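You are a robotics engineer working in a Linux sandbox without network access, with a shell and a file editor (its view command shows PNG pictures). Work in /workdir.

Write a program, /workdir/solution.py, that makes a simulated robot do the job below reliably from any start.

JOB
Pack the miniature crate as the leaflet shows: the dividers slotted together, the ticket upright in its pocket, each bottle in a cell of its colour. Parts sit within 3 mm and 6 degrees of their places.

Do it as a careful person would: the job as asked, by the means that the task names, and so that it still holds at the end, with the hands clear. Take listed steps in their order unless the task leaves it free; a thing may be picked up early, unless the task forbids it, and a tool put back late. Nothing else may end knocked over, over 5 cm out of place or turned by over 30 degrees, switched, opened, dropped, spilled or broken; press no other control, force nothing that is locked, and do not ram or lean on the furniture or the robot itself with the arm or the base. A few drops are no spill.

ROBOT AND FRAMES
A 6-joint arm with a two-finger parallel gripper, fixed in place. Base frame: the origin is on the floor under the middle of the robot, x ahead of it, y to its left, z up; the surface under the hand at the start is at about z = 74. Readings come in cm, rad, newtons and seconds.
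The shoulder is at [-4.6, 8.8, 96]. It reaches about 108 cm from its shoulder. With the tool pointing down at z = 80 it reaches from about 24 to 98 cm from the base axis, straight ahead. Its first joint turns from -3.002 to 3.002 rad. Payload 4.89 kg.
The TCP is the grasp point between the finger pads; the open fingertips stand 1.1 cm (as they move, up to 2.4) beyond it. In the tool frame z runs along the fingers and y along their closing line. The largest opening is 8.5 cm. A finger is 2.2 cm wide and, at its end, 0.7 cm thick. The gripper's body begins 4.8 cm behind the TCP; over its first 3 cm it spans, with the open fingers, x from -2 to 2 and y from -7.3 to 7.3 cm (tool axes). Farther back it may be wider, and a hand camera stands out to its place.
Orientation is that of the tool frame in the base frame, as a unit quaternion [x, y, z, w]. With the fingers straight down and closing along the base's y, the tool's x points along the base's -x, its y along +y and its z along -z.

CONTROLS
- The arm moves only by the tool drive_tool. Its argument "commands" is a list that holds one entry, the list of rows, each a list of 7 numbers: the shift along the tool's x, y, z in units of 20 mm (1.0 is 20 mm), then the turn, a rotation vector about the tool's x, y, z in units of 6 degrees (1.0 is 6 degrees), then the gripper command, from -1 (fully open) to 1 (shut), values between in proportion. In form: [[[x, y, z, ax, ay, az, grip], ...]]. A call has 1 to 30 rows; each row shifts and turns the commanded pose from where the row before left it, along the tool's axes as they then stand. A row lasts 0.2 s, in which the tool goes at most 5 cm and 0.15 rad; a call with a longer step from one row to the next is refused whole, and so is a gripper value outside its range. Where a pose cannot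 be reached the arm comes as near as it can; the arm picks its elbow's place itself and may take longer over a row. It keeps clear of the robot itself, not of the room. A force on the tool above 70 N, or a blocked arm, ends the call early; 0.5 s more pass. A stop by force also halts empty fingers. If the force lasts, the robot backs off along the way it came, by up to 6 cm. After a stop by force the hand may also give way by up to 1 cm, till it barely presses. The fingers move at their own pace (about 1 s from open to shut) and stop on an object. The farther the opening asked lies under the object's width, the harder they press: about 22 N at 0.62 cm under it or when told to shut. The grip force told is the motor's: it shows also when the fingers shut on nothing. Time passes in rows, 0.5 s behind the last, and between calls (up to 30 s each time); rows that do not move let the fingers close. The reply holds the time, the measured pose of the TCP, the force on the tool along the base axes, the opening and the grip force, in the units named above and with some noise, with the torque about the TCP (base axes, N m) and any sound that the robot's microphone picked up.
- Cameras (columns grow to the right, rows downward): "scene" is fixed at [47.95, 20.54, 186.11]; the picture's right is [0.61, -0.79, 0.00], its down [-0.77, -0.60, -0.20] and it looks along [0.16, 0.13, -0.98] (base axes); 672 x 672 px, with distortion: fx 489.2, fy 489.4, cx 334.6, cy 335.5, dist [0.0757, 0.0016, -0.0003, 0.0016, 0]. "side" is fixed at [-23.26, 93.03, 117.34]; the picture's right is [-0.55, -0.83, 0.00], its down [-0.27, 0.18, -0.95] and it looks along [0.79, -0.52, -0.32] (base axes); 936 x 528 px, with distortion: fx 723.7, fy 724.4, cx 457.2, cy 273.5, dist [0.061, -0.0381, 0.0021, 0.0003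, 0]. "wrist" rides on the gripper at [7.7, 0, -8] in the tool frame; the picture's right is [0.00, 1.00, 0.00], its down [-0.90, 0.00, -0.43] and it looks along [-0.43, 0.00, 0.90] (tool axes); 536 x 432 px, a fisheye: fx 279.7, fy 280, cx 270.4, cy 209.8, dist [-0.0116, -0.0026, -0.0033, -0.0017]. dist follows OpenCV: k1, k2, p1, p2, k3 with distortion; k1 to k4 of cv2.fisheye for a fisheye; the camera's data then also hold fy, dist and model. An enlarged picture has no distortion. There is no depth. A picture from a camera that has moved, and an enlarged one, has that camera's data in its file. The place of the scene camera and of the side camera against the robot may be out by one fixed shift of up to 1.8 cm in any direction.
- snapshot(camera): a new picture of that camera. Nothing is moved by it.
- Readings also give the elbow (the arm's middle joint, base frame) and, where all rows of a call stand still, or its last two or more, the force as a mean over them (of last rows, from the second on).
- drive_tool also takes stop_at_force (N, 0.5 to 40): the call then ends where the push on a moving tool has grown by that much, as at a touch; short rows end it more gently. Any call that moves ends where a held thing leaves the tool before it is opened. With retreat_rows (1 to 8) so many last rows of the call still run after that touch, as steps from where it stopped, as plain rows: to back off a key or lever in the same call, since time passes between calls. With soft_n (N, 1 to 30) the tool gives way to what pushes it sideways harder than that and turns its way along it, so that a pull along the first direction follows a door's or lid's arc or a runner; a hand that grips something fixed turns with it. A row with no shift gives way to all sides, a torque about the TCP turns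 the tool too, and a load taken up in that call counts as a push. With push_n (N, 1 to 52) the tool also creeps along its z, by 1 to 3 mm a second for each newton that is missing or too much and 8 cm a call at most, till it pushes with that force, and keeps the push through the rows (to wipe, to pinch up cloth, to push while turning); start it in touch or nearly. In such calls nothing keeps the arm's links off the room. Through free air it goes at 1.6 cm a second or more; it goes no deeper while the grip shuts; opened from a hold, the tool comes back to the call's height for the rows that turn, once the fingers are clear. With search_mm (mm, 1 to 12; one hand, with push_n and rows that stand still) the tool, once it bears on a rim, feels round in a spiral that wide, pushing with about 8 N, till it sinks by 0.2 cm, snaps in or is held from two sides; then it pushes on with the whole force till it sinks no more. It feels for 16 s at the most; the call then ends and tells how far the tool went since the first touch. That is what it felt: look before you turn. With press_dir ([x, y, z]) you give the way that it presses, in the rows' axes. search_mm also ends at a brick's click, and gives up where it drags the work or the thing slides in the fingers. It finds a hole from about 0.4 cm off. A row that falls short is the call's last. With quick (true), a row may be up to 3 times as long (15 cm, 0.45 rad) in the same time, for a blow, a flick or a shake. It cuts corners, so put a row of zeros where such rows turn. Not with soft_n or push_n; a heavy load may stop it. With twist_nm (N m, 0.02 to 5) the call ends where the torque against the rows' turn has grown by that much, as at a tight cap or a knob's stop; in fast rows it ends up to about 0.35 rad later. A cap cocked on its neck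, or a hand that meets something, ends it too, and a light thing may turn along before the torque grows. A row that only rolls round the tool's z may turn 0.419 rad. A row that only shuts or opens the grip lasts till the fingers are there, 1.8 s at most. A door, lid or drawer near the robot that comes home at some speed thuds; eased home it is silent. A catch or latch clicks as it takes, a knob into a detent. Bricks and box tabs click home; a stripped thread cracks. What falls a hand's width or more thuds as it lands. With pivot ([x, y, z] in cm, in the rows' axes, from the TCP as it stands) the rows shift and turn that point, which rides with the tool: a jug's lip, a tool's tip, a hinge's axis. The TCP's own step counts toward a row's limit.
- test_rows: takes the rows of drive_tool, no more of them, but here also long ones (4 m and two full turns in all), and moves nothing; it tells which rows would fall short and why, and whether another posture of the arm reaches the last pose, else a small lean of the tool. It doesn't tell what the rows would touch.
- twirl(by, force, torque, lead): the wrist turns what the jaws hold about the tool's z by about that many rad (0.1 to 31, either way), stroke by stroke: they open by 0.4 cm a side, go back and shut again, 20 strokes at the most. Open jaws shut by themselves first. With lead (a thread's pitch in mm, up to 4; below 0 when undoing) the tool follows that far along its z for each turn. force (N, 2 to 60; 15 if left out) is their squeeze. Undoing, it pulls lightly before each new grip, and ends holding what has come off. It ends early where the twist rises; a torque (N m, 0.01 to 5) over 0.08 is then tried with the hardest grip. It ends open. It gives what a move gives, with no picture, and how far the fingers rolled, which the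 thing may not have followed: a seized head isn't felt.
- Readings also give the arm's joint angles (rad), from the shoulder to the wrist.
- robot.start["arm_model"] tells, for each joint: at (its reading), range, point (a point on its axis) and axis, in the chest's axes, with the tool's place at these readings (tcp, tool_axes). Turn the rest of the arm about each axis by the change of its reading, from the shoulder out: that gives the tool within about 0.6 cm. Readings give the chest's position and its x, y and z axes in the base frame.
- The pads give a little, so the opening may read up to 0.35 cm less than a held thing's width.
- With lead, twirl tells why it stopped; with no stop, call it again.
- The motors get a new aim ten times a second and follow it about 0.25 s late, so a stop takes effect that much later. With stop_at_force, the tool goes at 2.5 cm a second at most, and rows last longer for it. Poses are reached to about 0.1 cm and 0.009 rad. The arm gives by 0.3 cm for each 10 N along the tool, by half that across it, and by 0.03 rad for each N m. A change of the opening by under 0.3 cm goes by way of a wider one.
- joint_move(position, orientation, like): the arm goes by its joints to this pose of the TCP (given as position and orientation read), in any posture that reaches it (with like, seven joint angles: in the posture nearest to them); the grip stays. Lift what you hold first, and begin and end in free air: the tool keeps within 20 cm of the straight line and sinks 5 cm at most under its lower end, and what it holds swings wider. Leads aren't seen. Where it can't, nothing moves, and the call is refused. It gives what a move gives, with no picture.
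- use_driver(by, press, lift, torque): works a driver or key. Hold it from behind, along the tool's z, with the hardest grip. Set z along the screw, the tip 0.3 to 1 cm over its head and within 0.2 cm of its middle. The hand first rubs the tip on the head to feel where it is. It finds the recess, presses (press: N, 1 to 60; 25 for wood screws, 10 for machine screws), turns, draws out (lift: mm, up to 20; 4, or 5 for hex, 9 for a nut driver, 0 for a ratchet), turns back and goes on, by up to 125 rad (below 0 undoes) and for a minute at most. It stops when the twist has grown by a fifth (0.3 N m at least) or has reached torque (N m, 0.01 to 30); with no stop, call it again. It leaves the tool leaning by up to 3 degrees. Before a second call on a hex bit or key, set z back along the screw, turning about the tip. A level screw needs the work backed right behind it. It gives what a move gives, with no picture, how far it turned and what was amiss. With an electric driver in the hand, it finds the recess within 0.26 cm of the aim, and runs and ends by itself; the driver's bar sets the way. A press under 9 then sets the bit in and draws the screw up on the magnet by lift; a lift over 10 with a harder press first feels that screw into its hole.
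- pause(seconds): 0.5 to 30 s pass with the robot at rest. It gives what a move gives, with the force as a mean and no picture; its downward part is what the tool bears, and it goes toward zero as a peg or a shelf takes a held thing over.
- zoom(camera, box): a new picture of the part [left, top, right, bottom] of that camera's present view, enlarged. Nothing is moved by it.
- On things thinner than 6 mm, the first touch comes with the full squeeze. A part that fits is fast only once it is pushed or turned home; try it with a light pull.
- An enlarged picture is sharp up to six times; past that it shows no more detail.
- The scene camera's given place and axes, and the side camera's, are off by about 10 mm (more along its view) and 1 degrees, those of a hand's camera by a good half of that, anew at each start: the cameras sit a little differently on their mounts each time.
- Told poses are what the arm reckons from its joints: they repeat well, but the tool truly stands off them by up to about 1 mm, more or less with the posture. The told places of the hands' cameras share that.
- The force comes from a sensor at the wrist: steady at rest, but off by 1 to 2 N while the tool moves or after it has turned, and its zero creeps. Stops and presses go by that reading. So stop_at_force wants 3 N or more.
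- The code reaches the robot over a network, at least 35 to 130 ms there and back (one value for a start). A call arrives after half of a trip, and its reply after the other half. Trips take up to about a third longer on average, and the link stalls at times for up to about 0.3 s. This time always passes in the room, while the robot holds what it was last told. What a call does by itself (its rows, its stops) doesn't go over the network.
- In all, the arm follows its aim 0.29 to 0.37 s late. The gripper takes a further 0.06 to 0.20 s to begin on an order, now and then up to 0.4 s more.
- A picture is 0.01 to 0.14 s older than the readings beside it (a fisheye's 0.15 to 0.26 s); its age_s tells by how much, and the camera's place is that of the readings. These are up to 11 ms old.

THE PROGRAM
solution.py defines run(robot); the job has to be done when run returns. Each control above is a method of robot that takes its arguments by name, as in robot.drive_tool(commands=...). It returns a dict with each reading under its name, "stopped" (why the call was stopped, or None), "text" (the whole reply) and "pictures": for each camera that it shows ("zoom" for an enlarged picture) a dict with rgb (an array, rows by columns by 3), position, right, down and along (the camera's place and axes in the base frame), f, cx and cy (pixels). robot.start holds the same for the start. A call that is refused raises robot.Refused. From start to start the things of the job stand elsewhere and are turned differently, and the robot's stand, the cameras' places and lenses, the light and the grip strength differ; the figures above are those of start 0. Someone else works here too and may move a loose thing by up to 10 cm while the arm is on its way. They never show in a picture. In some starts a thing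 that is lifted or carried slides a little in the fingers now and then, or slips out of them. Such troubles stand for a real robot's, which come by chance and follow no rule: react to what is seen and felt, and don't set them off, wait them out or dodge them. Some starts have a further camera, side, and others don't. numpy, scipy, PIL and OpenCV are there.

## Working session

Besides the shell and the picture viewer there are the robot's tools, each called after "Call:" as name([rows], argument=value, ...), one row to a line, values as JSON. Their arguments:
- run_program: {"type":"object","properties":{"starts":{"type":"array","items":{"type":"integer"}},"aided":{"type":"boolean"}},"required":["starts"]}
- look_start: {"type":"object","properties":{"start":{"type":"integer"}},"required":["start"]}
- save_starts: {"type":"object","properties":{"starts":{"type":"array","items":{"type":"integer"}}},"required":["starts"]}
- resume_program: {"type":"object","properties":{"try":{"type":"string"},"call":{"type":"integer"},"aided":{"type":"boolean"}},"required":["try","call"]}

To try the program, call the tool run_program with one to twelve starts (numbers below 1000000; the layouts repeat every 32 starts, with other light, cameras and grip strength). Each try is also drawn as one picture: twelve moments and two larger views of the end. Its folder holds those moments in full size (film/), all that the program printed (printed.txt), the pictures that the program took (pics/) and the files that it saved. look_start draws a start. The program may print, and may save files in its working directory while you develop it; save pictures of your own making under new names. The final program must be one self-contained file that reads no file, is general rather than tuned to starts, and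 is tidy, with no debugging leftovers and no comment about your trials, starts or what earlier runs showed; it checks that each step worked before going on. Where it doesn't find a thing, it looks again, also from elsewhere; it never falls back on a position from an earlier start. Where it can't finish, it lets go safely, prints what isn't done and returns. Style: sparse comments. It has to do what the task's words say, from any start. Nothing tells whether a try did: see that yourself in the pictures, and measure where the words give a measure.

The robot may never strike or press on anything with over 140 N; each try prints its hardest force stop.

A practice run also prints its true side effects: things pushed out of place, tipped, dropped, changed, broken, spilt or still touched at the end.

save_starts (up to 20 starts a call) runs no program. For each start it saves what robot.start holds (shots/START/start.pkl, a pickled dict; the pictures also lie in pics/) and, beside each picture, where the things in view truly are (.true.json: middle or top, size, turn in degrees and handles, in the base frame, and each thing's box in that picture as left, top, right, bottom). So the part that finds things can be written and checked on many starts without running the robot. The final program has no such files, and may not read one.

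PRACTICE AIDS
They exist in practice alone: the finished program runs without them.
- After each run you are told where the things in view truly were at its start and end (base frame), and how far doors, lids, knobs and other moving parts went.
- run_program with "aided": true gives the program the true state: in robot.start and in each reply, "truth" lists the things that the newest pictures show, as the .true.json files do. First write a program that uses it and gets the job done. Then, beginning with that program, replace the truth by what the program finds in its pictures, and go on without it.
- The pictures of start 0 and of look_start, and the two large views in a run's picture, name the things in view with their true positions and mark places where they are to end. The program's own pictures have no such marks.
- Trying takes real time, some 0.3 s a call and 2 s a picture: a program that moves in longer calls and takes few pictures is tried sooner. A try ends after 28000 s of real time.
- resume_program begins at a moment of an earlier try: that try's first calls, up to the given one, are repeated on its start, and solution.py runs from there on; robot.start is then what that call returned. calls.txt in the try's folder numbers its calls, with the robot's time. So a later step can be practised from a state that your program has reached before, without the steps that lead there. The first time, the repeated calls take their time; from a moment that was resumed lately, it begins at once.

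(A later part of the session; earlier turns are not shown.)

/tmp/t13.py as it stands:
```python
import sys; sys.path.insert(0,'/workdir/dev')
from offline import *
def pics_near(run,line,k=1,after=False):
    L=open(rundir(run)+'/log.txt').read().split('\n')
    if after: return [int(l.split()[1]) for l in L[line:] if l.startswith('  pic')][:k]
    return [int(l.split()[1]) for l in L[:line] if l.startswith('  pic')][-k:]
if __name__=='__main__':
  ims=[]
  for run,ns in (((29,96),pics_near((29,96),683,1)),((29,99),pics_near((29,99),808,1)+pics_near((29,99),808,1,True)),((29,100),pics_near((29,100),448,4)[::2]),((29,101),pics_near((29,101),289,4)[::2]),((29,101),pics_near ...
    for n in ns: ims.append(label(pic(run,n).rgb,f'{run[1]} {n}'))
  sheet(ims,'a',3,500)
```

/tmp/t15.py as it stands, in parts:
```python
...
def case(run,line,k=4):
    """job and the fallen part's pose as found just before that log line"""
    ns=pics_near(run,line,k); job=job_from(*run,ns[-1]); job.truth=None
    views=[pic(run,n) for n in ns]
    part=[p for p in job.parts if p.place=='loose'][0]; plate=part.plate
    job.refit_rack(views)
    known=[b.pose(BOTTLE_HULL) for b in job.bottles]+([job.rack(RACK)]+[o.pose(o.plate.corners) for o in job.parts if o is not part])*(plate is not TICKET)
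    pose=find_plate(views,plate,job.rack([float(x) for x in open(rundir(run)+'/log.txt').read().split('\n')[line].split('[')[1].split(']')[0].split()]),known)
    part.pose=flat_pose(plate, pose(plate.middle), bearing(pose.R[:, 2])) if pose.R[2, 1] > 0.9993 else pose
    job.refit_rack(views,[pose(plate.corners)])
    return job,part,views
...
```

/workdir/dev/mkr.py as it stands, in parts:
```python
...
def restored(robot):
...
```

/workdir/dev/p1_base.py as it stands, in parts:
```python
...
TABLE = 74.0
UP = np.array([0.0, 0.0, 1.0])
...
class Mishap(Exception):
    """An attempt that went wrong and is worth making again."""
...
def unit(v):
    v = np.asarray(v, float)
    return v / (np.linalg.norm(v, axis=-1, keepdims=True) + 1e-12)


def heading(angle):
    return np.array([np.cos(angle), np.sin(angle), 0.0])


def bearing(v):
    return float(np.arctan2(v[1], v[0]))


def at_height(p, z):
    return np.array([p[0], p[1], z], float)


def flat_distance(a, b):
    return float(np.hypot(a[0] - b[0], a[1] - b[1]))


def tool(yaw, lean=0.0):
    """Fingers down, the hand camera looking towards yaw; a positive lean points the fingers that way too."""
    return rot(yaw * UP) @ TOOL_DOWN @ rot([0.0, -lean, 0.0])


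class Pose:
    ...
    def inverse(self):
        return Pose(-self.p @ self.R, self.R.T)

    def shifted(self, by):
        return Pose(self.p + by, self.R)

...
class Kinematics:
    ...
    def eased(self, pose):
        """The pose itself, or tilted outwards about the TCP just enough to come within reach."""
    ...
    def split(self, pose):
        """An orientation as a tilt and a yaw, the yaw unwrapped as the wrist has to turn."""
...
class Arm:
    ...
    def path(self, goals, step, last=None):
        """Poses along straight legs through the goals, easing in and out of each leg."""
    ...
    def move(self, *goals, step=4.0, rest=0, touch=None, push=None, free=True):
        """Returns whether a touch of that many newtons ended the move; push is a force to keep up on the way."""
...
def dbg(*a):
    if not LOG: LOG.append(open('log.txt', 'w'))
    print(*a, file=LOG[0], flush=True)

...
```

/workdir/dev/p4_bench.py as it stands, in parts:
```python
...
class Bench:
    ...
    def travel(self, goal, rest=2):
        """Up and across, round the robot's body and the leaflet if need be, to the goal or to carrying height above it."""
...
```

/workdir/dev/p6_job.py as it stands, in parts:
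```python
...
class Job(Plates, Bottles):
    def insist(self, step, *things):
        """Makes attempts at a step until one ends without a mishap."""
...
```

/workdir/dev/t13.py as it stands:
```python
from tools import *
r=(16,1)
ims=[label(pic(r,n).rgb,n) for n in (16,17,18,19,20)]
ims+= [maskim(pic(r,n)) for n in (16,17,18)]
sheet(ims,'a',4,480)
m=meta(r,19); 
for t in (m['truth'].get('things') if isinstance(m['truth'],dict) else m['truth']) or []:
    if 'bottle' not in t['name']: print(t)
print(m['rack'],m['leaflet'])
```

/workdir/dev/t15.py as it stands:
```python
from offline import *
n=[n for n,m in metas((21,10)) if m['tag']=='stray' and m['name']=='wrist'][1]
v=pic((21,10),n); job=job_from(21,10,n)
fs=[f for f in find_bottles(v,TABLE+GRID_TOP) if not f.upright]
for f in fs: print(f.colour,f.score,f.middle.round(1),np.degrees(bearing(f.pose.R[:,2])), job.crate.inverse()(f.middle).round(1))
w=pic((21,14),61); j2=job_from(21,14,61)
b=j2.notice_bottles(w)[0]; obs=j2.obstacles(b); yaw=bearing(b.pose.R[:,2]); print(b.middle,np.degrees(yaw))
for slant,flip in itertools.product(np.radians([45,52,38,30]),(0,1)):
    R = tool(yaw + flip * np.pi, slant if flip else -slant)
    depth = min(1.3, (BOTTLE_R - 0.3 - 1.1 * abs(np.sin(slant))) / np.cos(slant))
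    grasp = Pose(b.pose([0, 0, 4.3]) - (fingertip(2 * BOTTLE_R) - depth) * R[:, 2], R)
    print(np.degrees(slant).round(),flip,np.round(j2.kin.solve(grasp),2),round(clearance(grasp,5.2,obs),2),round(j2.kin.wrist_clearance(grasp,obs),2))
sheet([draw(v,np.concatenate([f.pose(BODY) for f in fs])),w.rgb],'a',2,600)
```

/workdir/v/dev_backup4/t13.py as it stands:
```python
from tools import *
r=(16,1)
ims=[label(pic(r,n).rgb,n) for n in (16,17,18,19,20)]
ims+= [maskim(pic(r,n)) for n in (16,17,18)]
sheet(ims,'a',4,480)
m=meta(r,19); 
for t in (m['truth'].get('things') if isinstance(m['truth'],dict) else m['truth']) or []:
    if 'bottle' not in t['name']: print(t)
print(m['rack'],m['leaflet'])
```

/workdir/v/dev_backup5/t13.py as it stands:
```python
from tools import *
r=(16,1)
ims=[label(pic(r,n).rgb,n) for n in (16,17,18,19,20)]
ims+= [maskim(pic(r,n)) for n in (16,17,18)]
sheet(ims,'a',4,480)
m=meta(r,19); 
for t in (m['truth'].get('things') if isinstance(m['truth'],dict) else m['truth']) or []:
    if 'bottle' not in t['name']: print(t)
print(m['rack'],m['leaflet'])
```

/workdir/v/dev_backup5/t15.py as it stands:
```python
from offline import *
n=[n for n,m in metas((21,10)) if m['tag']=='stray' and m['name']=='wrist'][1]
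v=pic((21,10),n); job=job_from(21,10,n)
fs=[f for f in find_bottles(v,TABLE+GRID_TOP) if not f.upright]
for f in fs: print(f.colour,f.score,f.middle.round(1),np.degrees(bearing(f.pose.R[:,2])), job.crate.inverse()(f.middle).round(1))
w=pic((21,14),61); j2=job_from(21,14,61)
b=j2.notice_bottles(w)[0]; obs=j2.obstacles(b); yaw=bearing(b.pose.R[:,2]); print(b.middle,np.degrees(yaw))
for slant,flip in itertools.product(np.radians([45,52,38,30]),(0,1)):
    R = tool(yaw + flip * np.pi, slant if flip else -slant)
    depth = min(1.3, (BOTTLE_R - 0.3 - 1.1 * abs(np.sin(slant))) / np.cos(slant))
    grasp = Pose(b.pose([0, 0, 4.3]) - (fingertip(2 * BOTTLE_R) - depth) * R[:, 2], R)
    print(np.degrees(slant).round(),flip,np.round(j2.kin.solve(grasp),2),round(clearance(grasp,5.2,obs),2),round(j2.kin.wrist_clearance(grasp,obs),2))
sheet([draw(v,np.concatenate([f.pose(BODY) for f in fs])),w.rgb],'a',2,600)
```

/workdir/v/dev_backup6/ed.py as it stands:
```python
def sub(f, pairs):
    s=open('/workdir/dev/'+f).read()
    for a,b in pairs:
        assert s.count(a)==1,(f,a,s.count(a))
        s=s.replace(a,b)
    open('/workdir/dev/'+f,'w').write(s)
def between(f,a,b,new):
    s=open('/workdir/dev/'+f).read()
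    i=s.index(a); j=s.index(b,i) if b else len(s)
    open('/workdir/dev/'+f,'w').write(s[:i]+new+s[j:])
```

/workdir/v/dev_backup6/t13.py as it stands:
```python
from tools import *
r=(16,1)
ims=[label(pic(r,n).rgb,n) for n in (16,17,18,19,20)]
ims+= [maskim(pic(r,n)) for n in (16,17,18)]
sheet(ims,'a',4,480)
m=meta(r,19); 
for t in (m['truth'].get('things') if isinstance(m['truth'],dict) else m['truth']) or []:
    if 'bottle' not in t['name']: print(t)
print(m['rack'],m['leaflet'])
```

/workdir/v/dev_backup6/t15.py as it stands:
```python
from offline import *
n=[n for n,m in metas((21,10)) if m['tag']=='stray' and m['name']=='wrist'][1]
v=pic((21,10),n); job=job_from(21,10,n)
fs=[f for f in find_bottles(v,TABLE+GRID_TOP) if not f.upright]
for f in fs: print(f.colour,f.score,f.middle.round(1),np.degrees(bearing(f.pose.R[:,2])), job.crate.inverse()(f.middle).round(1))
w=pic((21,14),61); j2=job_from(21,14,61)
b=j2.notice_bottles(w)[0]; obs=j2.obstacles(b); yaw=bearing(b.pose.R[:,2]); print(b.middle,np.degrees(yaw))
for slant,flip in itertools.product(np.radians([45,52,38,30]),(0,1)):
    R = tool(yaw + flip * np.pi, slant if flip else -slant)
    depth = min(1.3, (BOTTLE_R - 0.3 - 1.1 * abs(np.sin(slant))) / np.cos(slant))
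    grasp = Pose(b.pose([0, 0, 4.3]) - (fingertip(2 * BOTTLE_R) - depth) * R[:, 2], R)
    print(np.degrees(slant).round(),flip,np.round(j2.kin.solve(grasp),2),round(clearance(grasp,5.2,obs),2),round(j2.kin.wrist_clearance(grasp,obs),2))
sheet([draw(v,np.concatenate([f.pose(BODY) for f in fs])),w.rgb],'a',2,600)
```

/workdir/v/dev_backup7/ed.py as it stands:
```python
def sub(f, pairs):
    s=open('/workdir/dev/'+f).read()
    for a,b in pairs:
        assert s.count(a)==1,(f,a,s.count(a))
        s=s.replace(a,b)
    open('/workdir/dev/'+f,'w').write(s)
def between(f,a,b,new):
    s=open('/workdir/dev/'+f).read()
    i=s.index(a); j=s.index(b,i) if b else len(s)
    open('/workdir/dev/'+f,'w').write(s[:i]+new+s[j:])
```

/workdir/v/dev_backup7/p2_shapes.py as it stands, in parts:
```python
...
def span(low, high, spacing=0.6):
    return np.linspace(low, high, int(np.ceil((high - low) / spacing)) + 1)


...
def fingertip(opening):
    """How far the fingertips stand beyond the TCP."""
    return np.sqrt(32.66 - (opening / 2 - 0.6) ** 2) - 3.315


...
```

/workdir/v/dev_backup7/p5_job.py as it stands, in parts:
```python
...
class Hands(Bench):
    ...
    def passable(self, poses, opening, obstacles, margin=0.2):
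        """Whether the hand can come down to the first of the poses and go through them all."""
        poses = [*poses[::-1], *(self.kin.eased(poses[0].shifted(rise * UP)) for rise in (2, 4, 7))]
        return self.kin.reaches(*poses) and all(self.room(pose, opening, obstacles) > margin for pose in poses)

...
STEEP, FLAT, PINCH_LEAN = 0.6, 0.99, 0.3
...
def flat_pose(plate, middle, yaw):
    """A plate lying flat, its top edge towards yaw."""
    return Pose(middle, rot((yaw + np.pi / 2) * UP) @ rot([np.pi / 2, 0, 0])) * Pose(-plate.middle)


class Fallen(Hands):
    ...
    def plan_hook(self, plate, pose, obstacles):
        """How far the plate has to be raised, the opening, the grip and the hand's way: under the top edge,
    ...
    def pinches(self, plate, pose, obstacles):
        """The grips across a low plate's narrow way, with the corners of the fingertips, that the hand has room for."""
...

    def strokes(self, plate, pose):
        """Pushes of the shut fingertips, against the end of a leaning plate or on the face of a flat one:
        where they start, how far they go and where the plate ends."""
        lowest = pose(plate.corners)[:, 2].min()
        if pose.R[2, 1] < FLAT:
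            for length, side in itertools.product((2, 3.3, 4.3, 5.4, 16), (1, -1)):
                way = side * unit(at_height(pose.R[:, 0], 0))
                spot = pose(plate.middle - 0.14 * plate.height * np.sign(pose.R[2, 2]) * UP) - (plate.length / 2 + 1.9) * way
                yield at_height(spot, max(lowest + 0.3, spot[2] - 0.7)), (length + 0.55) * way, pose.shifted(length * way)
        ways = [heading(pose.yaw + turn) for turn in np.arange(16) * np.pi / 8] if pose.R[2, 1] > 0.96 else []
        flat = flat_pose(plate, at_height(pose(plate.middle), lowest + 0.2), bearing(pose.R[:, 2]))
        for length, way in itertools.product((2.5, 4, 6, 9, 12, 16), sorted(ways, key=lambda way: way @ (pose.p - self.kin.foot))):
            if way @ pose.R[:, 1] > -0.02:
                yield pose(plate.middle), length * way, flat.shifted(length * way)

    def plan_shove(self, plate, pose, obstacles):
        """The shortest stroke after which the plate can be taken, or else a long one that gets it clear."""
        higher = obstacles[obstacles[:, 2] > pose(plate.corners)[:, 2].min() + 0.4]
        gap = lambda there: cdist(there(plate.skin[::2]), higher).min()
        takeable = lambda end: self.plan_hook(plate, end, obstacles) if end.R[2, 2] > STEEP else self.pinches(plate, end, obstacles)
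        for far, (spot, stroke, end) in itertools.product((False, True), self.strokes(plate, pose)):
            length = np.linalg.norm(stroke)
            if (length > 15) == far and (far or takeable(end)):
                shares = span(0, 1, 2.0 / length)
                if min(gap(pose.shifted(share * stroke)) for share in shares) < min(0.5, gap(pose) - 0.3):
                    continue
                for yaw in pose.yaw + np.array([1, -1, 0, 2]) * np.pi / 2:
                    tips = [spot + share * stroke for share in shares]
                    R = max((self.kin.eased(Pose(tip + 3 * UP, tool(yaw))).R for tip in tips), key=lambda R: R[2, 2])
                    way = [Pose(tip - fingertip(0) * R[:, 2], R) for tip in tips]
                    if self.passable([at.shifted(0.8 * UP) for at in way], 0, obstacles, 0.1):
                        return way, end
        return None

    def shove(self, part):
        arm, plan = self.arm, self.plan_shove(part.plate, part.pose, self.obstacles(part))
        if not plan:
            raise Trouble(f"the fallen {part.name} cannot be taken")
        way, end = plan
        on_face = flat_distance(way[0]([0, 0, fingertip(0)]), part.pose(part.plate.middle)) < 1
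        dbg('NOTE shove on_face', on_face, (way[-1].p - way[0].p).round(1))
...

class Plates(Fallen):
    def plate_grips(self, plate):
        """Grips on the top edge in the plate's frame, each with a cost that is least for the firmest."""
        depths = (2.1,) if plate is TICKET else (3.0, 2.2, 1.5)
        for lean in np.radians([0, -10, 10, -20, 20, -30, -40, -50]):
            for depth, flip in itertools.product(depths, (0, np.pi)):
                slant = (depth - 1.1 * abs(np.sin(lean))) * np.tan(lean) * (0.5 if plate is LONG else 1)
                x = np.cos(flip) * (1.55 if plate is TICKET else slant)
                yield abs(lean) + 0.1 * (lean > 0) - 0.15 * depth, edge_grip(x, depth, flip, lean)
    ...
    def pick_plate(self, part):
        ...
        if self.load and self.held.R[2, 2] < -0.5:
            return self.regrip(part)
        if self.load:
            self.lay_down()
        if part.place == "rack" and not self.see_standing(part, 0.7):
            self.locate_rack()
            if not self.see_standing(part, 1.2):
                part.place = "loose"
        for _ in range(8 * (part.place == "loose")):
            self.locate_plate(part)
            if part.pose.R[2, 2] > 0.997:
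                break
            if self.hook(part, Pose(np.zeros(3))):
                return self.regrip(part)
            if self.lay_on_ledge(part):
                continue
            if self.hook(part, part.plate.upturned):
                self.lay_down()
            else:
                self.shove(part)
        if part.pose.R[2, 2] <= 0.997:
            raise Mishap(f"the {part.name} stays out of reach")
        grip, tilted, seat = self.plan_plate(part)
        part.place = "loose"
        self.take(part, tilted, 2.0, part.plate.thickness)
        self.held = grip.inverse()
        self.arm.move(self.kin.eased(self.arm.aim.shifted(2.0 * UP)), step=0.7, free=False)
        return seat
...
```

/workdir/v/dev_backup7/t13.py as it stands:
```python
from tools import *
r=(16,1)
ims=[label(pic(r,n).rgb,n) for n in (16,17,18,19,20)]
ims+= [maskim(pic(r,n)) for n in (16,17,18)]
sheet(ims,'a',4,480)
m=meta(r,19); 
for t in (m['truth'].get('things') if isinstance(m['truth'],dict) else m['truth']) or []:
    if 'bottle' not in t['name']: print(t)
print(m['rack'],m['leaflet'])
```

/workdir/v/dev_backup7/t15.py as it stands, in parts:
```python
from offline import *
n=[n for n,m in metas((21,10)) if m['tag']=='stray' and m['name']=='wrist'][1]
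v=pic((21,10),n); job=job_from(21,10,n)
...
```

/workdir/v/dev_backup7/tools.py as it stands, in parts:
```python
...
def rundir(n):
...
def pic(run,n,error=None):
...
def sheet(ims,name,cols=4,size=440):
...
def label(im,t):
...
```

```bash
cd /workdir/dev; python3 - <<'E'
from ed import *
between('p5_job.py','    def strokes(self','class Plates(','''    def strokes(self, plate, pose):
        """Pushes of the shut fingertips against an edge of the plate or on its face, the shortest first:
        where they start, the stroke, whether it is on the face, and where the plate should end."""
        lowest, middle = pose(plate.corners)[:, 2].min(), pose(plate.middle)
        flat = flat_pose(plate, at_height(middle, lowest + 0.2), bearing(pose.R[:, 2]))
        sides = [side * plate.length / 2 * pose.R[:, 0] for side in (1, -1)]
        sides += [side * plate.height / 2 * pose.R[:, 2] for side in (1, -1) if pose.R[2, 1] > 0.8]
        drags = [heading(pose.yaw + turn) for turn in np.arange(16) * np.pi / 8 if pose.R[2, 1] > 0.96]
        below = 0.14 * plate.height * pose.R[:, 2] * np.sign(pose.R[2, 2]) * (pose.R[2, 1] <= 0.8)
        for length in (2, 3.3, 4.3, 5.4, 8, 12, 16):
            for side in sides:
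                way, edge = -unit(at_height(side, 0)), middle + side - below
                spot = at_height(edge - 1.9 * way, max(lowest + 0.05, edge[2] - 0.7))
                yield spot, (length + 0.7) * way, False, (flat if side[2] > 0.3 else pose).shifted(length * way)
            for way in sorted(drags, key=lambda way: way @ (pose.p - self.kin.foot)):
                if way @ pose.R[:, 1] > -0.02:
                    yield middle, 1.6 * length * way, True, flat.shifted(length * way)

    def fingertip_way(self, spot, stroke, yaw, obstacles):
        """The hand's poses for a stroke of the shut fingertips, or None if there is no room for them."""
        tips = [spot + share * stroke for share in span(0, 1, 2.0 / np.linalg.norm(stroke))]
        for turn in np.array([1, -1, 0, 2]) * np.pi / 2:
            R = max((self.kin.eased(Pose(tip + 3 * UP, tool(yaw + turn))).R for tip in tips), key=lambda R: R[2, 2])
            way = [Pose(tip - fingertip(0) * R[:, 2], R) for tip in tips]
            if self.passable([pose.shifted(0.8 * UP) for pose in way], 0, obstacles, 0.1):
                return way
        return None

    def plan_shove(self, part, tried):
        """The shortest new stroke after which the plate can be taken, or else the longest that there is room for."""
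        plate, pose, obstacles = part.plate, part.pose, self.obstacles(part)
        local = pose.inverse()(obstacles) - plate.middle - [0, 1, 0]
        in_the_way = lambda shift: (abs(local - shift @ pose.R) < [plate.length / 2 + 0.2, 0.65, plate.height / 2 + 0.2]).all(1).sum()
        plan = None
        for spot, stroke, on_face, end in self.strokes(plate, pose):
            if any(flat_distance(spot, there) < 1 and unit(stroke) @ unit(before) > 0.9 for there, before in tried):
                continue
            if max(in_the_way(share * stroke) for share in span(0, 1, 0.1)) > in_the_way(0 * stroke) + 2:
                continue
            way = self.fingertip_way(spot, stroke, pose.yaw, obstacles)
            if way:
                plan = spot, way, on_face, end
                if self.plan_hook(plate, end, obstacles) if end.R[2, 2] > STEEP else self.pinches(plate, end, obstacles):
                    break
        return plan

    def shove(self, part, tried):
        arm, plan = self.arm, self.plan_shove(part, tried)
        if not plan:
            raise Mishap(f"the fallen {part.name} cannot be taken")
        spot, way, on_face, end = plan
        stroke = way[-1].p - way[0].p
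        tried.append((spot, stroke))
        dbg('NOTE shove on_face', on_face, stroke.round(1))
        self.travel(way[0], rest=0)
        arm.opening = 0
        arm.move(way[0].shifted(2.5 * UP), step=1.0, rest=3)
        if arm.move(way[0].shifted(-0.6 * UP * on_face - 0.15 * UP), step=0.25, touch=6) and not on_face:
            arm.move(arm.aim.shifted(0.1 * UP), rest=1, free=False)
        arm.move(arm.aim.shifted(stroke), step=0.4, rest=2, **({"push": 4} if on_face else {"touch": 8}))
        arm.move(self.kin.eased(arm.aim.shifted(4 * UP)), step=1.0)
        part.pose = end


''')
sub('p5_job.py',[('''        for _ in range(8 * (part.place == "loose")):
''','''        shoves = []
        for _ in range(12 * (part.place == "loose")):
'''),('self.shove(part)','self.shove(part, shoves)')])
E
cat > /tmp/t24.py <<'E'
import sys; sys.path.insert(0,'/workdir/dev'); sys.path.insert(0,'/tmp')
from t15 import *
for run,line,k in (((26,13),69,3),((29,100),138,4),((29,100),264,4),((29,100),448,4),((29,101),289,4),((29,101),445,4)):
    job,part,views=case(run,line-1,k); tried=[]
    print(run,line,'slope',np.degrees(np.arcsin(part.pose.R[2,2])).round(),'R21',part.pose.R[2,1].round(3),'crate',job.crate.inverse()(part.pose(part.plate.middle)).round(1))
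    for i in range(4):
        t=time.time(); plan=job.plan_shove(part,tried)
        if not plan: print('   none'); break
        spot,way,on_face,end=plan; stroke=way[-1].p-way[0].p; tried.append((spot,stroke))
        ob=job.obstacles(part)
        print('   ',on_face,'spot(plate)',(part.pose.inverse()(spot)-part.plate.middle).round(1),'z',round(spot[2]-TABLE,2),'stroke(plate)',(stroke@part.pose.R).round(1),'takeable',bool(job.plan_hook(part.plate,end,ob) if end.R[2,2]>STEEP else job.pinches(part.plate,end,ob)),round(time.time()-t,1),'s')
E
python3 /tmp/t24.py
```

```text
find_plate 37.8 [48.09, 80.59, 75.97, 2.32, -0.07, 1.93] [ 0.03  0.02  0.04  0.09 -0.01 -0.  ] 0.93 327
ways ['-0.43 0.35', '0.43 1.00']
(26, 13) 69 slope -26.0 R21 0.899 crate [-20.1  20.5   2. ]
    False spot(plate) [10.2 -0.7  0.4] z 1.83 stroke(plate) [-12.7   0.8  -0.4] takeable False 0.2 s
    False spot(plate) [-10.3  -0.5   0.2] z 0.72 stroke(plate) [ 6.1 -0.4  0.2] takeable False 0.1 s
   none
find_plate 4.3 [22.05, 90.75, 79.29, 2.27, 0.39, 0.12] [ 0.08 -0.08 -0.32 -0.03  0.12 -0.04] 0.15 33Traceback (most recent call last):
  File "/tmp/t24.py", line 4, in <module>
    job,part,views=case(run,line-1,k); tried=[]
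                   ~~~~^^^^^^^^^^^^^^
  File "/tmp/t15.py", line 12, in case
    part.pose=flat_pose(plate, pose(plate.middle), bearing(pose.R[:, 2])) if pose.R[2, 1] > 0.9993 else pose
                                                                             ^^^^^^
AttributeError: 'NoneType' object has no attribute 'R'
```

```bash
cd /workdir/dev; sed -n 120,140p ../runs/029_start100/log.txt | cut -c1-200
```

```text
MISHAP injected call 69
move [24.59 92.43 92.58] miss [ 0.01 -0.04  0.09] [-0.002  0.002  0.001] F [-0.1 -0.3  0.2  1.   2.  -1. ] w 1.08 0.1 t 106.8   
route 0 3.0
move [19.85 94.94 92.81] miss [-0.05 -0.01  0.03] [-0.002  0.004 -0.005] F [ 1.6 -0.4 -0.2 12.  20.   8. ] w 8.48 0.0 t 109.2   
  pic 28 wrist fallen call 72
bottles seen 0 known 12 packed 0
route 0 3.0
move [22.18 88.2  92.81] miss [ 0.    0.04 -0.03] [-0.004  0.001  0.001] F [ 3.2 -2.8 -2.8 42.  51.   7. ] w 8.48 0.0 t 113.4   
  pic 29 wrist fallen call 74
bottles seen 1 known 12 packed 0
route 0 3.0
move [28.91 90.53 92.81] miss [ 0.04 -0.06 -0.02] [ 0.002  0.001 -0.004] F [ 4.4 -5.4 -3.9 84.  64.   7. ] w 8.48 0.1 t 117.6   
  pic 30 wrist fallen call 76
bottles seen 1 known 12 packed 0
route 0 3.0
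rack refit [-0.1  -0.29  0.    0.    0.   -0.01] 0.81
find_plate 17.4 [22.8, 91.17, 78.32, 2.38, 0.0, 2.33] [ 0.07  0.    0.09  0.05 -0.   -0.  ] 0.87 183
ways ['-0.72 1.00', '0.72 0.52']
NOTE found long divider [-0.1  4.   4.3] slope 46.0 roll 0.01
    truth long divider [22.9, 91.4, 78.3] off [0.1  0.13 0.04] yaw -44.0 tilt 44
rack refit [-0. -0.  0.  0.  0.  0.] 0.92
```

```bash
cd /workdir/dev; sed -i 's/ns=pics_near(run,line,k); job=job_from/ns=[n for n in pics_near(run,line,k) if meta(run,n)["tag"]=="fallen"]; job=job_from/' /tmp/t15.py; python3 /tmp/t24.py | grep -v "^find_plate\|^ways"
```

```text
(26, 13) 69 slope -26.0 R21 0.899 crate [-20.1  20.5   2. ]
    False spot(plate) [10.2 -0.7  0.4] z 1.83 stroke(plate) [-12.7   0.8  -0.4] takeable False 0.2 s
    False spot(plate) [-10.3  -0.5   0.2] z 0.72 stroke(plate) [ 6.1 -0.4  0.2] takeable False 0.1 s
   none
(29, 100) 138 slope 46.0 R21 0.693 crate [-30.4   5.3   4.3]
    False spot(plate) [10.3 -0.5 -1.4] z 2.99 stroke(plate) [-2.7  0.   0. ] takeable True 0.1 s
   none
(29, 100) 264 slope -3.0 R21 0.999 crate [-13.6   3.9   0.3]
    True spot(plate) [ 0.  0. -0.] z 0.29 stroke(plate) [-5.3  0.  -0. ] takeable True 0.2 s
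    False spot(plate) [ 8.2 -0.3  0. ] z -0.01 stroke(plate) [-5.  0. -0.] takeable True 0.2 s
    False spot(plate) [-8.3 -0.2  0. ] z -0.01 stroke(plate) [12.7 -0.1  0. ] takeable True 0.3 s
    True spot(plate) [ 0.  0. -0.] z 0.29 stroke(plate) [19.2 -0.1  0. ] takeable True 0.2 s
(29, 100) 448 slope 0.0 R21 1.0 crate [-13.8   7.6   0.2]
    False spot(plate) [ 8.2 -0.1  0. ] z 0.05 stroke(plate) [-2.7  0.  -0. ] takeable True 0.0 s
    True spot(plate) [0. 0. 0.] z 0.15 stroke(plate) [-0.  -0.   3.2] takeable True 0.1 s
    True spot(plate) [0. 0. 0.] z 0.15 stroke(plate) [-3.2 -0.   0. ] takeable True 0.1 s
    True spot(plate) [0. 0. 0.] z 0.15 stroke(plate) [-2.3 -0.   2.3] takeable True 0.1 s
(29, 101) 289 slope 5.0 R21 0.986 crate [-16.2  -9.5   1.3]
    True spot(plate) [-0.  0.  0.] z 1.27 stroke(plate) [2.9 0.3 1.3] takeable True 0.1 s
    True spot(plate) [-0.  0.  0.] z 1.27 stroke(plate) [ 2.9  0.5 -1.2] takeable True 0.1 s
    True spot(plate) [-0.  0.  0.] z 1.27 stroke(plate) [ 1.2  0.5 -2.9] takeable True 0.1 s
    True spot(plate) [-0.  0.  0.] z 1.27 stroke(plate) [-1.2  0.1 -3. ] takeable True 0.1 s
(29, 101) 445 slope 1.0 R21 0.986 crate [-16.   -9.6   1.3]
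    False spot(plate) [-8.1 -1.  -0. ] z 1.64 stroke(plate) [2.7 0.5 0. ] takeable True 0.1 s
    True spot(plate) [-0.  0. -0.] z 1.27 stroke(plate) [2.9 0.5 1.2] takeable True 0.1 s
    True spot(plate) [-0.  0. -0.] z 1.27 stroke(plate) [1.2 0.1 3. ] takeable True 0.1 s
    True spot(plate) [-0.  0. -0.] z 1.27 stroke(plate) [ 2.9  0.5 -1.2] takeable True 0.1 s
```

```bash
cd /workdir/dev; cat > x_res.py <<'E'
def run(robot):
    job = restored(robot)
    try:
        part = [p for p in job.parts if p.place == 'loose'][0]
        job.insist(job.fit_plate, part)
        print('RECOVERED')
    except Exception:
        import traceback
        dbg(traceback.format_exc())
        print(traceback.format_exc()[-300:])
E
sed -n 246,252p ../runs/029_start100/log.txt | grep pic; sed -n 245,252p ../runs/029_start101/log.txt | grep pic;  sed -n 50,69p ../runs/026_start13/log.txt | grep pic; python3 mkr.py 29 100 $(sed -n 246,252p ../runs/029_start100/log.txt | grep pic | head -1 | awk '{print $2}') x_res.py
```

```text
  pic 38 wrist fallen call 133
  pic 40 wrist fallen call 139
  pic 14 wrist fallen call 31
  pic 15 wrist fallen call 33
  pic 16 wrist fallen call 35
resume at call 133
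```

Call:
resume_program(try="029_start100", call=133, aided=true)

```text
start 100: the program ran to its end; ended at 490 s after 107 calls; force stops 0; side effects: none; picture: runs/033_start100/film.png
truly, at the start (base frame, cm): long divider middle [24.4, 92.8, 77.6], turned -44.0 degrees; long divider middle [27.2, 95.7, 77.6], turned -44.0 degrees; short divider middle [16.1, 84.2, 77.6], turned -44.0 degrees; short divider middle [18.9, 87.1, 77.6], turned -44.0 degrees; short divider middle [21.6, 90.0, 77.6], turned -44.0 degrees; batch ticket middle [13.4, 81.3, 77.9], turned -44.0 degrees; round red miniature middle [32.9, 56.7, 78.9], turned 124.0 degrees; round blue miniature middle [52.5, 30.4, 78.9], turned -62.0 degrees; round white miniature middle [59.4, 65.2, 78.9], turned 94.0 degrees; round red miniature middle [28.5, 79.8, 78.9], turned -42.0 degrees; round blue miniature middle [37.3, 51.3, 78.9], turned -81.0 degrees; round white miniature middle [68.7, 63.9, 78.9], turned 35.0 degrees; round red miniature middle [69.5, 33.7, 78.9], turned -17.0 degrees; round blue miniature middle [59.2, 39.9, 78.9], turned -75.0 degrees; round white miniature middle [76.5, 51.2, 78.9], turned -91.0 degrees; round red miniature middle [50.7, 52.7, 78.9], turned -175.0 degrees
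truly, at the end (base frame, cm): long divider middle [39.2, 64.7, 77.4], turned 136.0 degrees; long divider middle [42.1, 67.6, 77.4], turned -45.0 degrees; short divider middle [16.0, 84.1, 77.6], turned -44.0 degrees; short divider middle [18.8, 87.0, 77.6], turned -44.0 degrees; short divider middle [40.7, 66.1, 77.4], turned 45.0 degrees; batch ticket middle [13.2, 81.1, 77.9], turned -44.0 degrees; round red miniature middle [32.9, 56.7, 78.9], turned 124.0 degrees; round blue miniature middle [52.5, 30.4, 78.9], turned -62.0 degrees; round white miniature middle [59.4, 65.2, 78.9], turned 94.0 degrees; round red miniature middle [28.1, 80.3, 78.9], turned -39.0 degrees; round blue miniature middle [37.3, 51.3, 78.9], turned -81.0 degrees; round white miniature middle [68.7, 63.9, 78.9], turned 35.0 degrees; round red miniature middle [69.5, 33.7, 78.9], turned -17.0 degrees; round blue miniature middle [59.2, 39.9, 78.9], turned -75.0 degrees; round white miniature middle [76.5, 51.2, 78.9], turned -91.0 degrees; round red miniature middle [50.7, 52.7, 78.9], turned -175.0 degrees
RECOVERED
```

```bash
cd /workdir/dev; grep -n -E "^(NOTE|MISHAP)" ../runs/033_start100/log.txt | cut -c1-150; python3 mkr.py 29 101 40 x_res.py
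```

```text
17:NOTE found short divider [16.7  2.1  0.3] slope -3.0 roll 0.0
20:NOTE shove on_face False [2.4 3.2 0. ]
43:NOTE found short divider [16.6  2.2  0.3] slope -3.0 roll -0.0
46:NOTE shove on_face True [3.2 4.2 0. ]
69:NOTE found short divider [16.4  4.7  0.1] slope 0.0 roll 0.0
72:NOTE shove on_face False [1.7 2.1 0. ]
95:NOTE found short divider [16.3  4.7  0.1] slope 0.0 roll 0.0
98:NOTE shove on_face True [-0.4  3.2  0. ]
121:NOTE found short divider [15.4  5.7  0.2] slope -0.0 roll 0.01
125:NOTE pinch; ledge [22.5 -1.8  6.6] [-7.7  0.   6.6]
154:NOTE found short divider [22.4 -1.9  6.6] slope -0.0 roll 0.0
158:NOTE hook
171:NOTE regrip 0.47
resume at call 139
```

Call:
resume_program(try="029_start101", call=139, aided=true)

```text
start 101: the program ran to its end; ended at 385 s after 77 calls; force stops 0; side effects: none; picture: runs/034_start101/film.png
truly, at the start (base frame, cm): long divider middle [29.4, 72.3, 77.6], turned -46.0 degrees; long divider middle [32.3, 75.1, 77.6], turned -46.0 degrees; short divider middle [20.7, 64.0, 77.6], turned -46.0 degrees; short divider middle [23.6, 66.8, 77.6], turned -46.0 degrees; short divider middle [26.5, 69.6, 77.6], turned -46.0 degrees; batch ticket middle [17.9, 61.3, 77.9], turned -46.0 degrees; round red miniature middle [61.2, 40.6, 78.9], turned -146.0 degrees; round blue miniature middle [87.7, 51.9, 78.9], turned -109.0 degrees; round white miniature middle [46.8, 39.2, 78.9], turned 14.0 degrees; round red miniature middle [69.2, 59.8, 78.9], turned 127.0 degrees; round blue miniature middle [38.3, 32.2, 78.9], turned -25.0 degrees; round white miniature middle [68.5, 44.3, 78.9], turned 5.0 degrees; round red miniature middle [61.8, 67.4, 78.9], turned 178.0 degrees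; round blue miniature middle [78.6, 36.9, 78.9], turned -23.0 degrees; round white miniature middle [44.8, 73.1, 78.9], turned -16.0 degrees; round red miniature middle [60.4, 17.5, 78.9], turned -13.0 degrees
truly, at the end (base frame, cm): long divider middle [49.9, 54.1, 77.4], turned -45.0 degrees; long divider middle [52.7, 57.0, 77.4], turned -45.0 degrees; short divider middle [20.6, 63.8, 77.6], turned -46.0 degrees; short divider middle [54.2, 52.6, 77.4], turned 45.0 degrees; short divider middle [51.2, 55.5, 77.4], turned -135.0 degrees; batch ticket middle [17.7, 61.0, 77.9], turned -46.0 degrees; round red miniature middle [61.2, 40.6, 78.9], turned -146.0 degrees; round blue miniature middle [87.7, 51.9, 78.9], turned -109.0 degrees; round white miniature middle [46.8, 39.2, 78.9], turned 14.0 degrees; round red miniature middle [69.2, 59.8, 78.9], turned 127.0 degrees; round blue miniature middle [38.3, 32.2, 78.9], turned -25.0 degrees; round white miniature middle [68.5, 44.3, 78.9], turned 5.0 degrees; round red miniature middle [61.8, 67.4, 78.9], turned 178.0 degrees; round blue miniature middle [78.6, 36.9, 78.9], turned -23.0 degrees; round white miniature middle [44.8, 73.1, 78.9], turned -16.0 degrees; round red miniature middle [60.4, 17.5, 78.9], turned -13.0 degrees
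RECOVERED
```

```bash
cd /workdir/dev; sed -n '17,28p;69,80p' ../runs/033_start100/log.txt | cut -c1-230;  grep -n -E "^(NOTE|MISHAP)" ../runs/034_start101/log.txt | cut -c1-150
```

```text
NOTE found short divider [16.7  2.1  0.3] slope -3.0 roll 0.0
    truth short divider [33.7, 78.5, 74.3] off [0.08 0.11 0.01] yaw 52.0 tilt 93
rack refit [0. 0. 0. 0. 0. 0.] 0.72
NOTE shove on_face False [2.4 3.2 0. ]
route 0 2.05
move [28.6  71.84 86.38] miss [-0.01  0.08  0.03] [ 0.     0.006 -0.003] F [ 0.3 -0.2 -0.2  4.   4.   1. ] w 8.52 0.1 t 262.6   
move [28.6  71.84 78.9 ] miss [ 0.05  0.04 -0.03] [-0.004  0.001 -0.005] F [-0.5  0.1  0.1 -1.  -3.  -1. ] w 0.0 26.5 t 265.9    HELD round red miniature [ 4.91  6.22 -0.  ] tilt 0 z [74.0, 83.8]
move [28.6  71.84 76.25] miss [0.06 0.01 0.13] [-0.002  0.001  0.003] F [ 1.1 -0.7  2.2  1.  20.   3. ] w 0.0 26.7 t 268.8  6  HELD round red miniature [ 4.99  6.2  -2.51] tilt 0 z [74.0, 83.8]
move [31.03 75.02 76.25] miss [-2.05 -2.87  0.14] [-0.004 -0.001  0.005] F [  0.7   0.9   2.7  -1.  -13.   -1. ] w 0.0 26.6 t 270.1 stopped in row 3: the force on the tool changed by as much as was aske 8  HELD round red miniature
move [28.89 72.22 80.25] miss [-0.05 -0.11 -0.02] [-0.002  0.001  0.003] F [ 0.1  0.2 -0.7 -3.   2.  -3. ] w 0.0 26.3 t 272.0    HELD round red miniature [4.97 5.87 1.34] tilt 0 z [74.0, 83.8]
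route 0 2.57
move [31.11 83.23 92.81] miss [-0.01 -0.   -0.06] [0.006 0.002 0.   ] F [ -0.4  -0.3  -0.4   1.  -13.    3. ] w 8.52 0.2 t 274.5   
NOTE found short divider [16.4  4.7  0.1] slope 0.0 roll 0.0
    truth short divider [35.2, 80.6, 74.1] off [ 0.05  0.15 -0.03] yaw 52.0 tilt 90
rack refit [0. 0. 0. 0. 0. 0.] 0.81
NOTE shove on_face False [1.7 2.1 0. ]
route 0 2.32
move [30.07 73.95 86.38] miss [-0.06  0.07  0.07] [0.002 0.006 0.002] F [ 0.6  0.1 -0.5 -2.  11.  -3. ] w 8.52 0.0 t 320.2   
move [30.07 73.95 78.9 ] miss [ 0.   -0.03  0.02] [0.001 0.004 0.002] F [ 0.6 -0.  -0.1  3.   6.  -1. ] w 0.0 25.9 t 323.6    HELD round red miniature [4.87 3.65 0.03] tilt 0 z [74.0, 83.8]
move [30.07 73.95 76.25] miss [0.04 0.01 0.14] [-0.003 -0.003  0.002] F [-1.1 -1.2  3.2 -3.  -4.  -1. ] w 0.0 26.7 t 326.5  6  HELD round red miniature [ 4.87  3.6  -2.51] tilt 0 z [74.0, 83.8]
move [31.73 76.08 76.25] miss [-0.93 -1.25  0.14] [-0.003 -0.003  0.002] F [ 1.5  1.9  2.9 -5.  12.   0. ] w 0.0 26.4 t 328.1 stopped in row 5: the force on the tool changed by as much as was aske 8  HELD round red miniature [ 4.8
move [30.77 74.85 80.25] miss [-0.05 -0.05 -0.02] [-0.004 -0.005  0.002] F [  0.6   0.8  -0.8 -11.   10.    0. ] w 0.0 26.0 t 330.0    HELD round red miniature [4.84 2.55 1.32] tilt 0 z [74.0, 83.8]
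route 0 2.47
move [31.87 84.26 92.81] miss [ 0.02  0.03 -0.01] [0.004 0.001 0.003] F [ 0.4 -0.1 -0.1 -2.   5.   0. ] w 8.52 0.0 t 332.6   
17:NOTE found short divider [11.3  0.5  1.3] slope 7.0 roll -0.14
20:NOTE shove on_face False [2.7 0.3 0. ]
43:NOTE found short divider [12.   1.1  0.2] slope 0.0 roll 0.0
56:NOTE pinch; ledge [19.6 10.1  6.6] [-7.7 -0.   6.6]
88:NOTE found short divider [19.5  9.9  6.5] slope -0.0 roll 0.0
92:NOTE hook
106:NOTE regrip 0.9
```

```bash
cd /workdir/dev; python3 - <<'E'
from ed import *
sub('p5_job.py',[('max(lowest + 0.05, edge[2] - 0.7))','max(lowest, edge[2] - 0.3))'),
('self.passable([pose.shifted(0.8 * UP) for pose in way], 0, obstacles, 0.1)','self.passable([pose.shifted(0.6 * UP) for pose in way], 0, obstacles, 0.1)'),
('''way[0].shifted(-0.6 * UP * on_face - 0.15 * UP), step=0.25, touch=6) and not on_face:
            arm.move(arm.aim.shifted(0.1 * UP), rest=1, free=False)''','''way[0].shifted(-0.6 * UP), step=0.2, touch=6) and not on_face:
            arm.move(arm.aim.shifted(0.12 * UP), rest=1, free=False)''')])
E
python3 /tmp/t24.py | grep -v "^find_plate\|^ways"; python3 mkr.py 29 100 38 x_res.py
```

```text
(26, 13) 69 slope -26.0 R21 0.899 crate [-20.1  20.5   2. ]
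    False spot(plate) [10.3 -0.4  0.2] z 2.23 stroke(plate) [-12.7   0.8  -0.4] takeable False 0.2 s
    False spot(plate) [-10.3  -0.2   0.1] z 1.12 stroke(plate) [ 6.1 -0.4  0.2] takeable False 0.1 s
   none
(29, 100) 138 slope 46.0 R21 0.693 crate [-30.4   5.3   4.3]
    False spot(plate) [10.3 -0.2 -1.1] z 3.39 stroke(plate) [-2.7  0.   0. ] takeable True 0.1 s
    False spot(plate) [-10.3  -0.2  -1. ] z 3.3 stroke(plate) [ 8.7 -0.  -0. ] takeable True 0.2 s
   none
(29, 100) 264 slope -3.0 R21 0.999 crate [-13.6   3.9   0.3]
    True spot(plate) [ 0.  0. -0.] z 0.29 stroke(plate) [-5.3  0.  -0. ] takeable True 0.2 s
    False spot(plate) [ 8.2 -0.3  0. ] z 0.03 stroke(plate) [-5.  0. -0.] takeable True 0.2 s
    False spot(plate) [-8.3 -0.3  0. ] z -0.04 stroke(plate) [12.7 -0.1  0. ] takeable True 0.4 s
    True spot(plate) [ 0.  0. -0.] z 0.29 stroke(plate) [19.2 -0.1  0. ] takeable True 0.2 s
(29, 100) 448 slope 0.0 R21 1.0 crate [-13.8   7.6   0.2]
    False spot(plate) [ 8.2 -0.2  0. ] z 0.0 stroke(plate) [-2.7  0.  -0. ] takeable True 0.0 s
    True spot(plate) [0. 0. 0.] z 0.15 stroke(plate) [-0.  -0.   3.2] takeable True 0.1 s
    True spot(plate) [0. 0. 0.] z 0.15 stroke(plate) [-3.2 -0.   0. ] takeable True 0.1 s
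    True spot(plate) [0. 0. 0.] z 0.15 stroke(plate) [-2.3 -0.   2.3] takeable True 0.1 s
(29, 101) 289 slope 5.0 R21 0.986 crate [-16.2  -9.5   1.3]
    False spot(plate) [-8.2 -0.6 -0.1] z 1.85 stroke(plate) [2.7 0.4 0. ] takeable True 0.1 s
    True spot(plate) [-0.  0.  0.] z 1.27 stroke(plate) [2.9 0.3 1.3] takeable True 0.1 s
    True spot(plate) [-0.  0.  0.] z 1.27 stroke(plate) [ 2.9  0.5 -1.2] takeable True 0.1 s
    True spot(plate) [-0.  0.  0.] z 1.27 stroke(plate) [ 1.2  0.5 -2.9] takeable True 0.1 s
(29, 101) 445 slope 1.0 R21 0.986 crate [-16.   -9.6   1.3]
    False spot(plate) [-8.2 -0.6 -0. ] z 2.04 stroke(plate) [2.7 0.5 0. ] takeable True 0.1 s
    True spot(plate) [-0.  0. -0.] z 1.27 stroke(plate) [2.9 0.5 1.2] takeable True 0.1 s
    True spot(plate) [-0.  0. -0.] z 1.27 stroke(plate) [1.2 0.1 3. ] takeable True 0.1 s
    True spot(plate) [-0.  0. -0.] z 1.27 stroke(plate) [ 2.9  0.5 -1.2] takeable True 0.1 s
resume at call 133
```

Call:
resume_program(try="029_start100", call=133, aided=true)

```text
start 100: the program ran to its end; ended at 513 s after 113 calls; force stops 0; side effects: none; picture: runs/035_start100/film.png
truly, at the start (base frame, cm): long divider middle [24.4, 92.8, 77.6], turned -44.0 degrees; long divider middle [27.2, 95.7, 77.6], turned -44.0 degrees; short divider middle [16.1, 84.2, 77.6], turned -44.0 degrees; short divider middle [18.9, 87.1, 77.6], turned -44.0 degrees; short divider middle [21.6, 90.0, 77.6], turned -44.0 degrees; batch ticket middle [13.4, 81.3, 77.9], turned -44.0 degrees; round red miniature middle [32.9, 56.7, 78.9], turned 124.0 degrees; round blue miniature middle [52.5, 30.4, 78.9], turned -62.0 degrees; round white miniature middle [59.4, 65.2, 78.9], turned 94.0 degrees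; round red miniature middle [28.5, 79.8, 78.9], turned -42.0 degrees; round blue miniature middle [37.3, 51.3, 78.9], turned -81.0 degrees; round white miniature middle [68.7, 63.9, 78.9], turned 35.0 degrees; round red miniature middle [69.5, 33.7, 78.9], turned -17.0 degrees; round blue miniature middle [59.2, 39.9, 78.9], turned -75.0 degrees; round white miniature middle [76.5, 51.2, 78.9], turned -91.0 degrees; round red miniature middle [50.7, 52.7, 78.9], turned -175.0 degrees
truly, at the end (base frame, cm): long divider middle [39.2, 64.7, 77.4], turned 136.0 degrees; long divider middle [42.1, 67.6, 77.4], turned -45.0 degrees; short divider middle [16.0, 84.1, 77.6], turned -44.0 degrees; short divider middle [18.8, 87.0, 77.6], turned -44.0 degrees; short divider middle [40.7, 66.1, 77.4], turned -135.0 degrees; batch ticket middle [13.2, 81.1, 77.9], turned -44.0 degrees; round red miniature middle [32.9, 56.7, 78.9], turned 124.0 degrees; round blue miniature middle [52.5, 30.4, 78.9], turned -62.0 degrees; round white miniature middle [59.4, 65.2, 78.9], turned 94.0 degrees; round red miniature middle [27.7, 80.7, 78.9], turned -36.0 degrees; round blue miniature middle [37.3, 51.3, 78.9], turned -81.0 degrees; round white miniature middle [68.7, 63.9, 78.9], turned 35.0 degrees; round red miniature middle [69.5, 33.7, 78.9], turned -17.0 degrees; round blue miniature middle [59.2, 39.9, 78.9], turned -75.0 degrees; round white miniature middle [76.5, 51.2, 78.9], turned -91.0 degrees; round red miniature middle [50.7, 52.7, 78.9], turned -175.0 degrees
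RECOVERED
```

```bash
cd /workdir/dev; grep -A5 -E "^NOTE shove" ../runs/035_start100/log.txt | grep -E "NOTE|move" | cut -c1-160;  grep -n -E "^(NOTE|MISHAP)" ../runs/035_start100/log.txt | cut -c1-150; cat > /tmp/t25.py <<'E'
import sys; sys.path.insert(0,'/workdir/dev'); sys.path.insert(0,'/tmp')
from t13 import *
run=(35,100); L=open(rundir(run)+'/log.txt').read().split('\n')
ims=[]
for i,l in enumerate(L):
    if l.startswith('NOTE found'):
        n=pics_near(run,i,4)[0]; ims.append(label(pic(run,n).rgb,n))
sheet(ims,'a',4,380)
E
python3 /tmp/t25.py
```

```text
NOTE shove on_face False [2.4 3.2 0. ]
move [28.56 71.87 86.38] miss [-0.05 -0.01 -0.02] [-0.004  0.001 -0.003] F [ 0.7 -0.3 -0.1  6.  10.   0. ] w 8.52 0.1 t 262.7   
move [28.56 71.87 78.9 ] miss [-0.02 -0.01  0.06] [-0.003 -0.001 -0.003] F [-0.4 -0.1  0.2  3.  -6.  -1. ] w 0.0 26.9 t 266.0    HELD round red miniature [4.87 
move [28.56 71.87 75.8 ] miss [-0.01 -0.02  0.6 ] [-0.003 -0.001 -0.003] F [ 0.8  0.6  0.4 -7.   7.   2. ] w 0.0 26.7 t 269.9 stopped in row 16: the force on th
move [28.56 71.87 76.52] miss [-0.02  0.   -0.04] [-0.003 -0.001 -0.003] F [ 0.5  0.5 -1.1 -5.   3.   1. ] w 0.0 26.3 t 271.0    HELD round red miniature [ 4.86
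NOTE shove on_face False [1.7 2.1 0. ]
move [30.1  73.96 86.38] miss [ 0.    0.1  -0.07] [-0.002  0.001 -0.002] F [ 0.3  0.1  0.9 -2.   7.   3. ] w 8.52 0.0 t 294.4   
move [30.1  73.96 78.86] miss [ 0.01 -0.02  0.02] [ 0.002 -0.001 -0.002] F [ 0.5 -0.4  0.9  4.   8.   3. ] w 0.0 28.1 t 297.7    HELD round red miniature [ 4.87
move [30.1  73.96 75.76] miss [ 0.03 -0.02  0.63] [ 0.002 -0.001 -0.002] F [-0.3  0.   0.9  4.  -4.  -2. ] w 0.0 27.9 t 301.6 stopped in row 16: the force on th
move [30.1  73.96 76.51] miss [ 0.03 -0.02 -0.  ] [ 0.002 -0.001 -0.002] F [ 0.3  0.7  0.3 -9.   4.  -1. ] w 0.0 27.5 t 302.7    HELD round red miniature [ 4.89
NOTE shove on_face True [2.9 1.3 0. ]
move [35.26 80.33 86.38] miss [0.01 0.02 0.03] [-0.002  0.001 -0.001] F [-0.1 -0.5  0.3  7.   0.  -3. ] w 8.52 0.1 t 325.4   
move [35.26 80.33 79.02] miss [ 0.    0.03 -0.05] [ 0.001  0.002 -0.003] F [-0.6 -0.1  0.1  4.  -8.  -2. ] w 0.0 26.3 t 328.7    HELD short divider [-0.01  0.06
move [35.26 80.33 75.92] miss [0.   0.02 0.76] [ 0.001  0.002 -0.003] F [ -1.3   0.4   0.6  -4.  -15.    2. ] w 0.0 25.1 t 332.3 stopped in row 15: the force on
move [38.17 81.67 76.68] miss [-0.05  0.02 -0.01] [ 0.001  0.004 -0.003] F [ -2.4  -0.5   4.3 -11.    0.   -2. ] w 0.0 24.8 t 335.3    HELD short divider [ 1.17
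NOTE shove on_face True [-1.3  2.9  0. ]
move [35.52 80.56 86.38] miss [-0.07  0.04  0.04] [ 0.003  0.003 -0.004] F [ 5.4 -6.4 -3.6 89.  77.  -2. ] w 8.52 0.0 t 352.6   
move [35.52 80.56 79.  ] miss [-0.01 -0.02  0.02] [ 0.004  0.002 -0.004] F [ 4.6 -5.4 -3.6 75.  68.  -4. ] w 0.0 26.7 t 356.0    HELD short divider [ 0.17 -0.03
move [35.52 80.56 75.9 ] miss [-0.05 -0.01  0.77] [ 0.004 -0.     0.004] F [ 0.4 -1.2  0.9 12.   8.   0. ] w 0.0 25.2 t 359.8 stopped in row 16: the force on th
move [34.23 83.49 76.67] miss [ 0.02 -0.05 -0.  ] [0.    0.    0.005] F [ 1.3 -3.7  4.5 20.   7.  -2. ] w 0.0 24.9 t 362.7    HELD short divider [-0.3   1.33  2
17:NOTE found short divider [16.7  2.1  0.3] slope -3.0 roll 0.0
20:NOTE shove on_face False [2.4 3.2 0. ]
44:NOTE found short divider [16.3  4.7  0.1] slope 0.0 roll 0.0
47:NOTE shove on_face False [1.7 2.1 0. ]
71:NOTE found short divider [16.5  4.7  0.2] slope 0.0 roll 0.01
74:NOTE shove on_face True [2.9 1.3 0. ]
97:NOTE found short divider [16.5  5.1  0.1] slope 0.0 roll 0.0
100:NOTE shove on_face True [-1.3  2.9  0. ]
124:NOTE found short divider [15.   5.9  0.2] slope 0.0 roll 0.01
129:NOTE pinch; ledge [37.9 -2.1  6.6] [ 7.7 -0.   6.6]
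162:NOTE found short divider [38.  -2.3  6.5] slope -0.0 roll -0.0
166:NOTE hook
179:NOTE regrip 0.61
```

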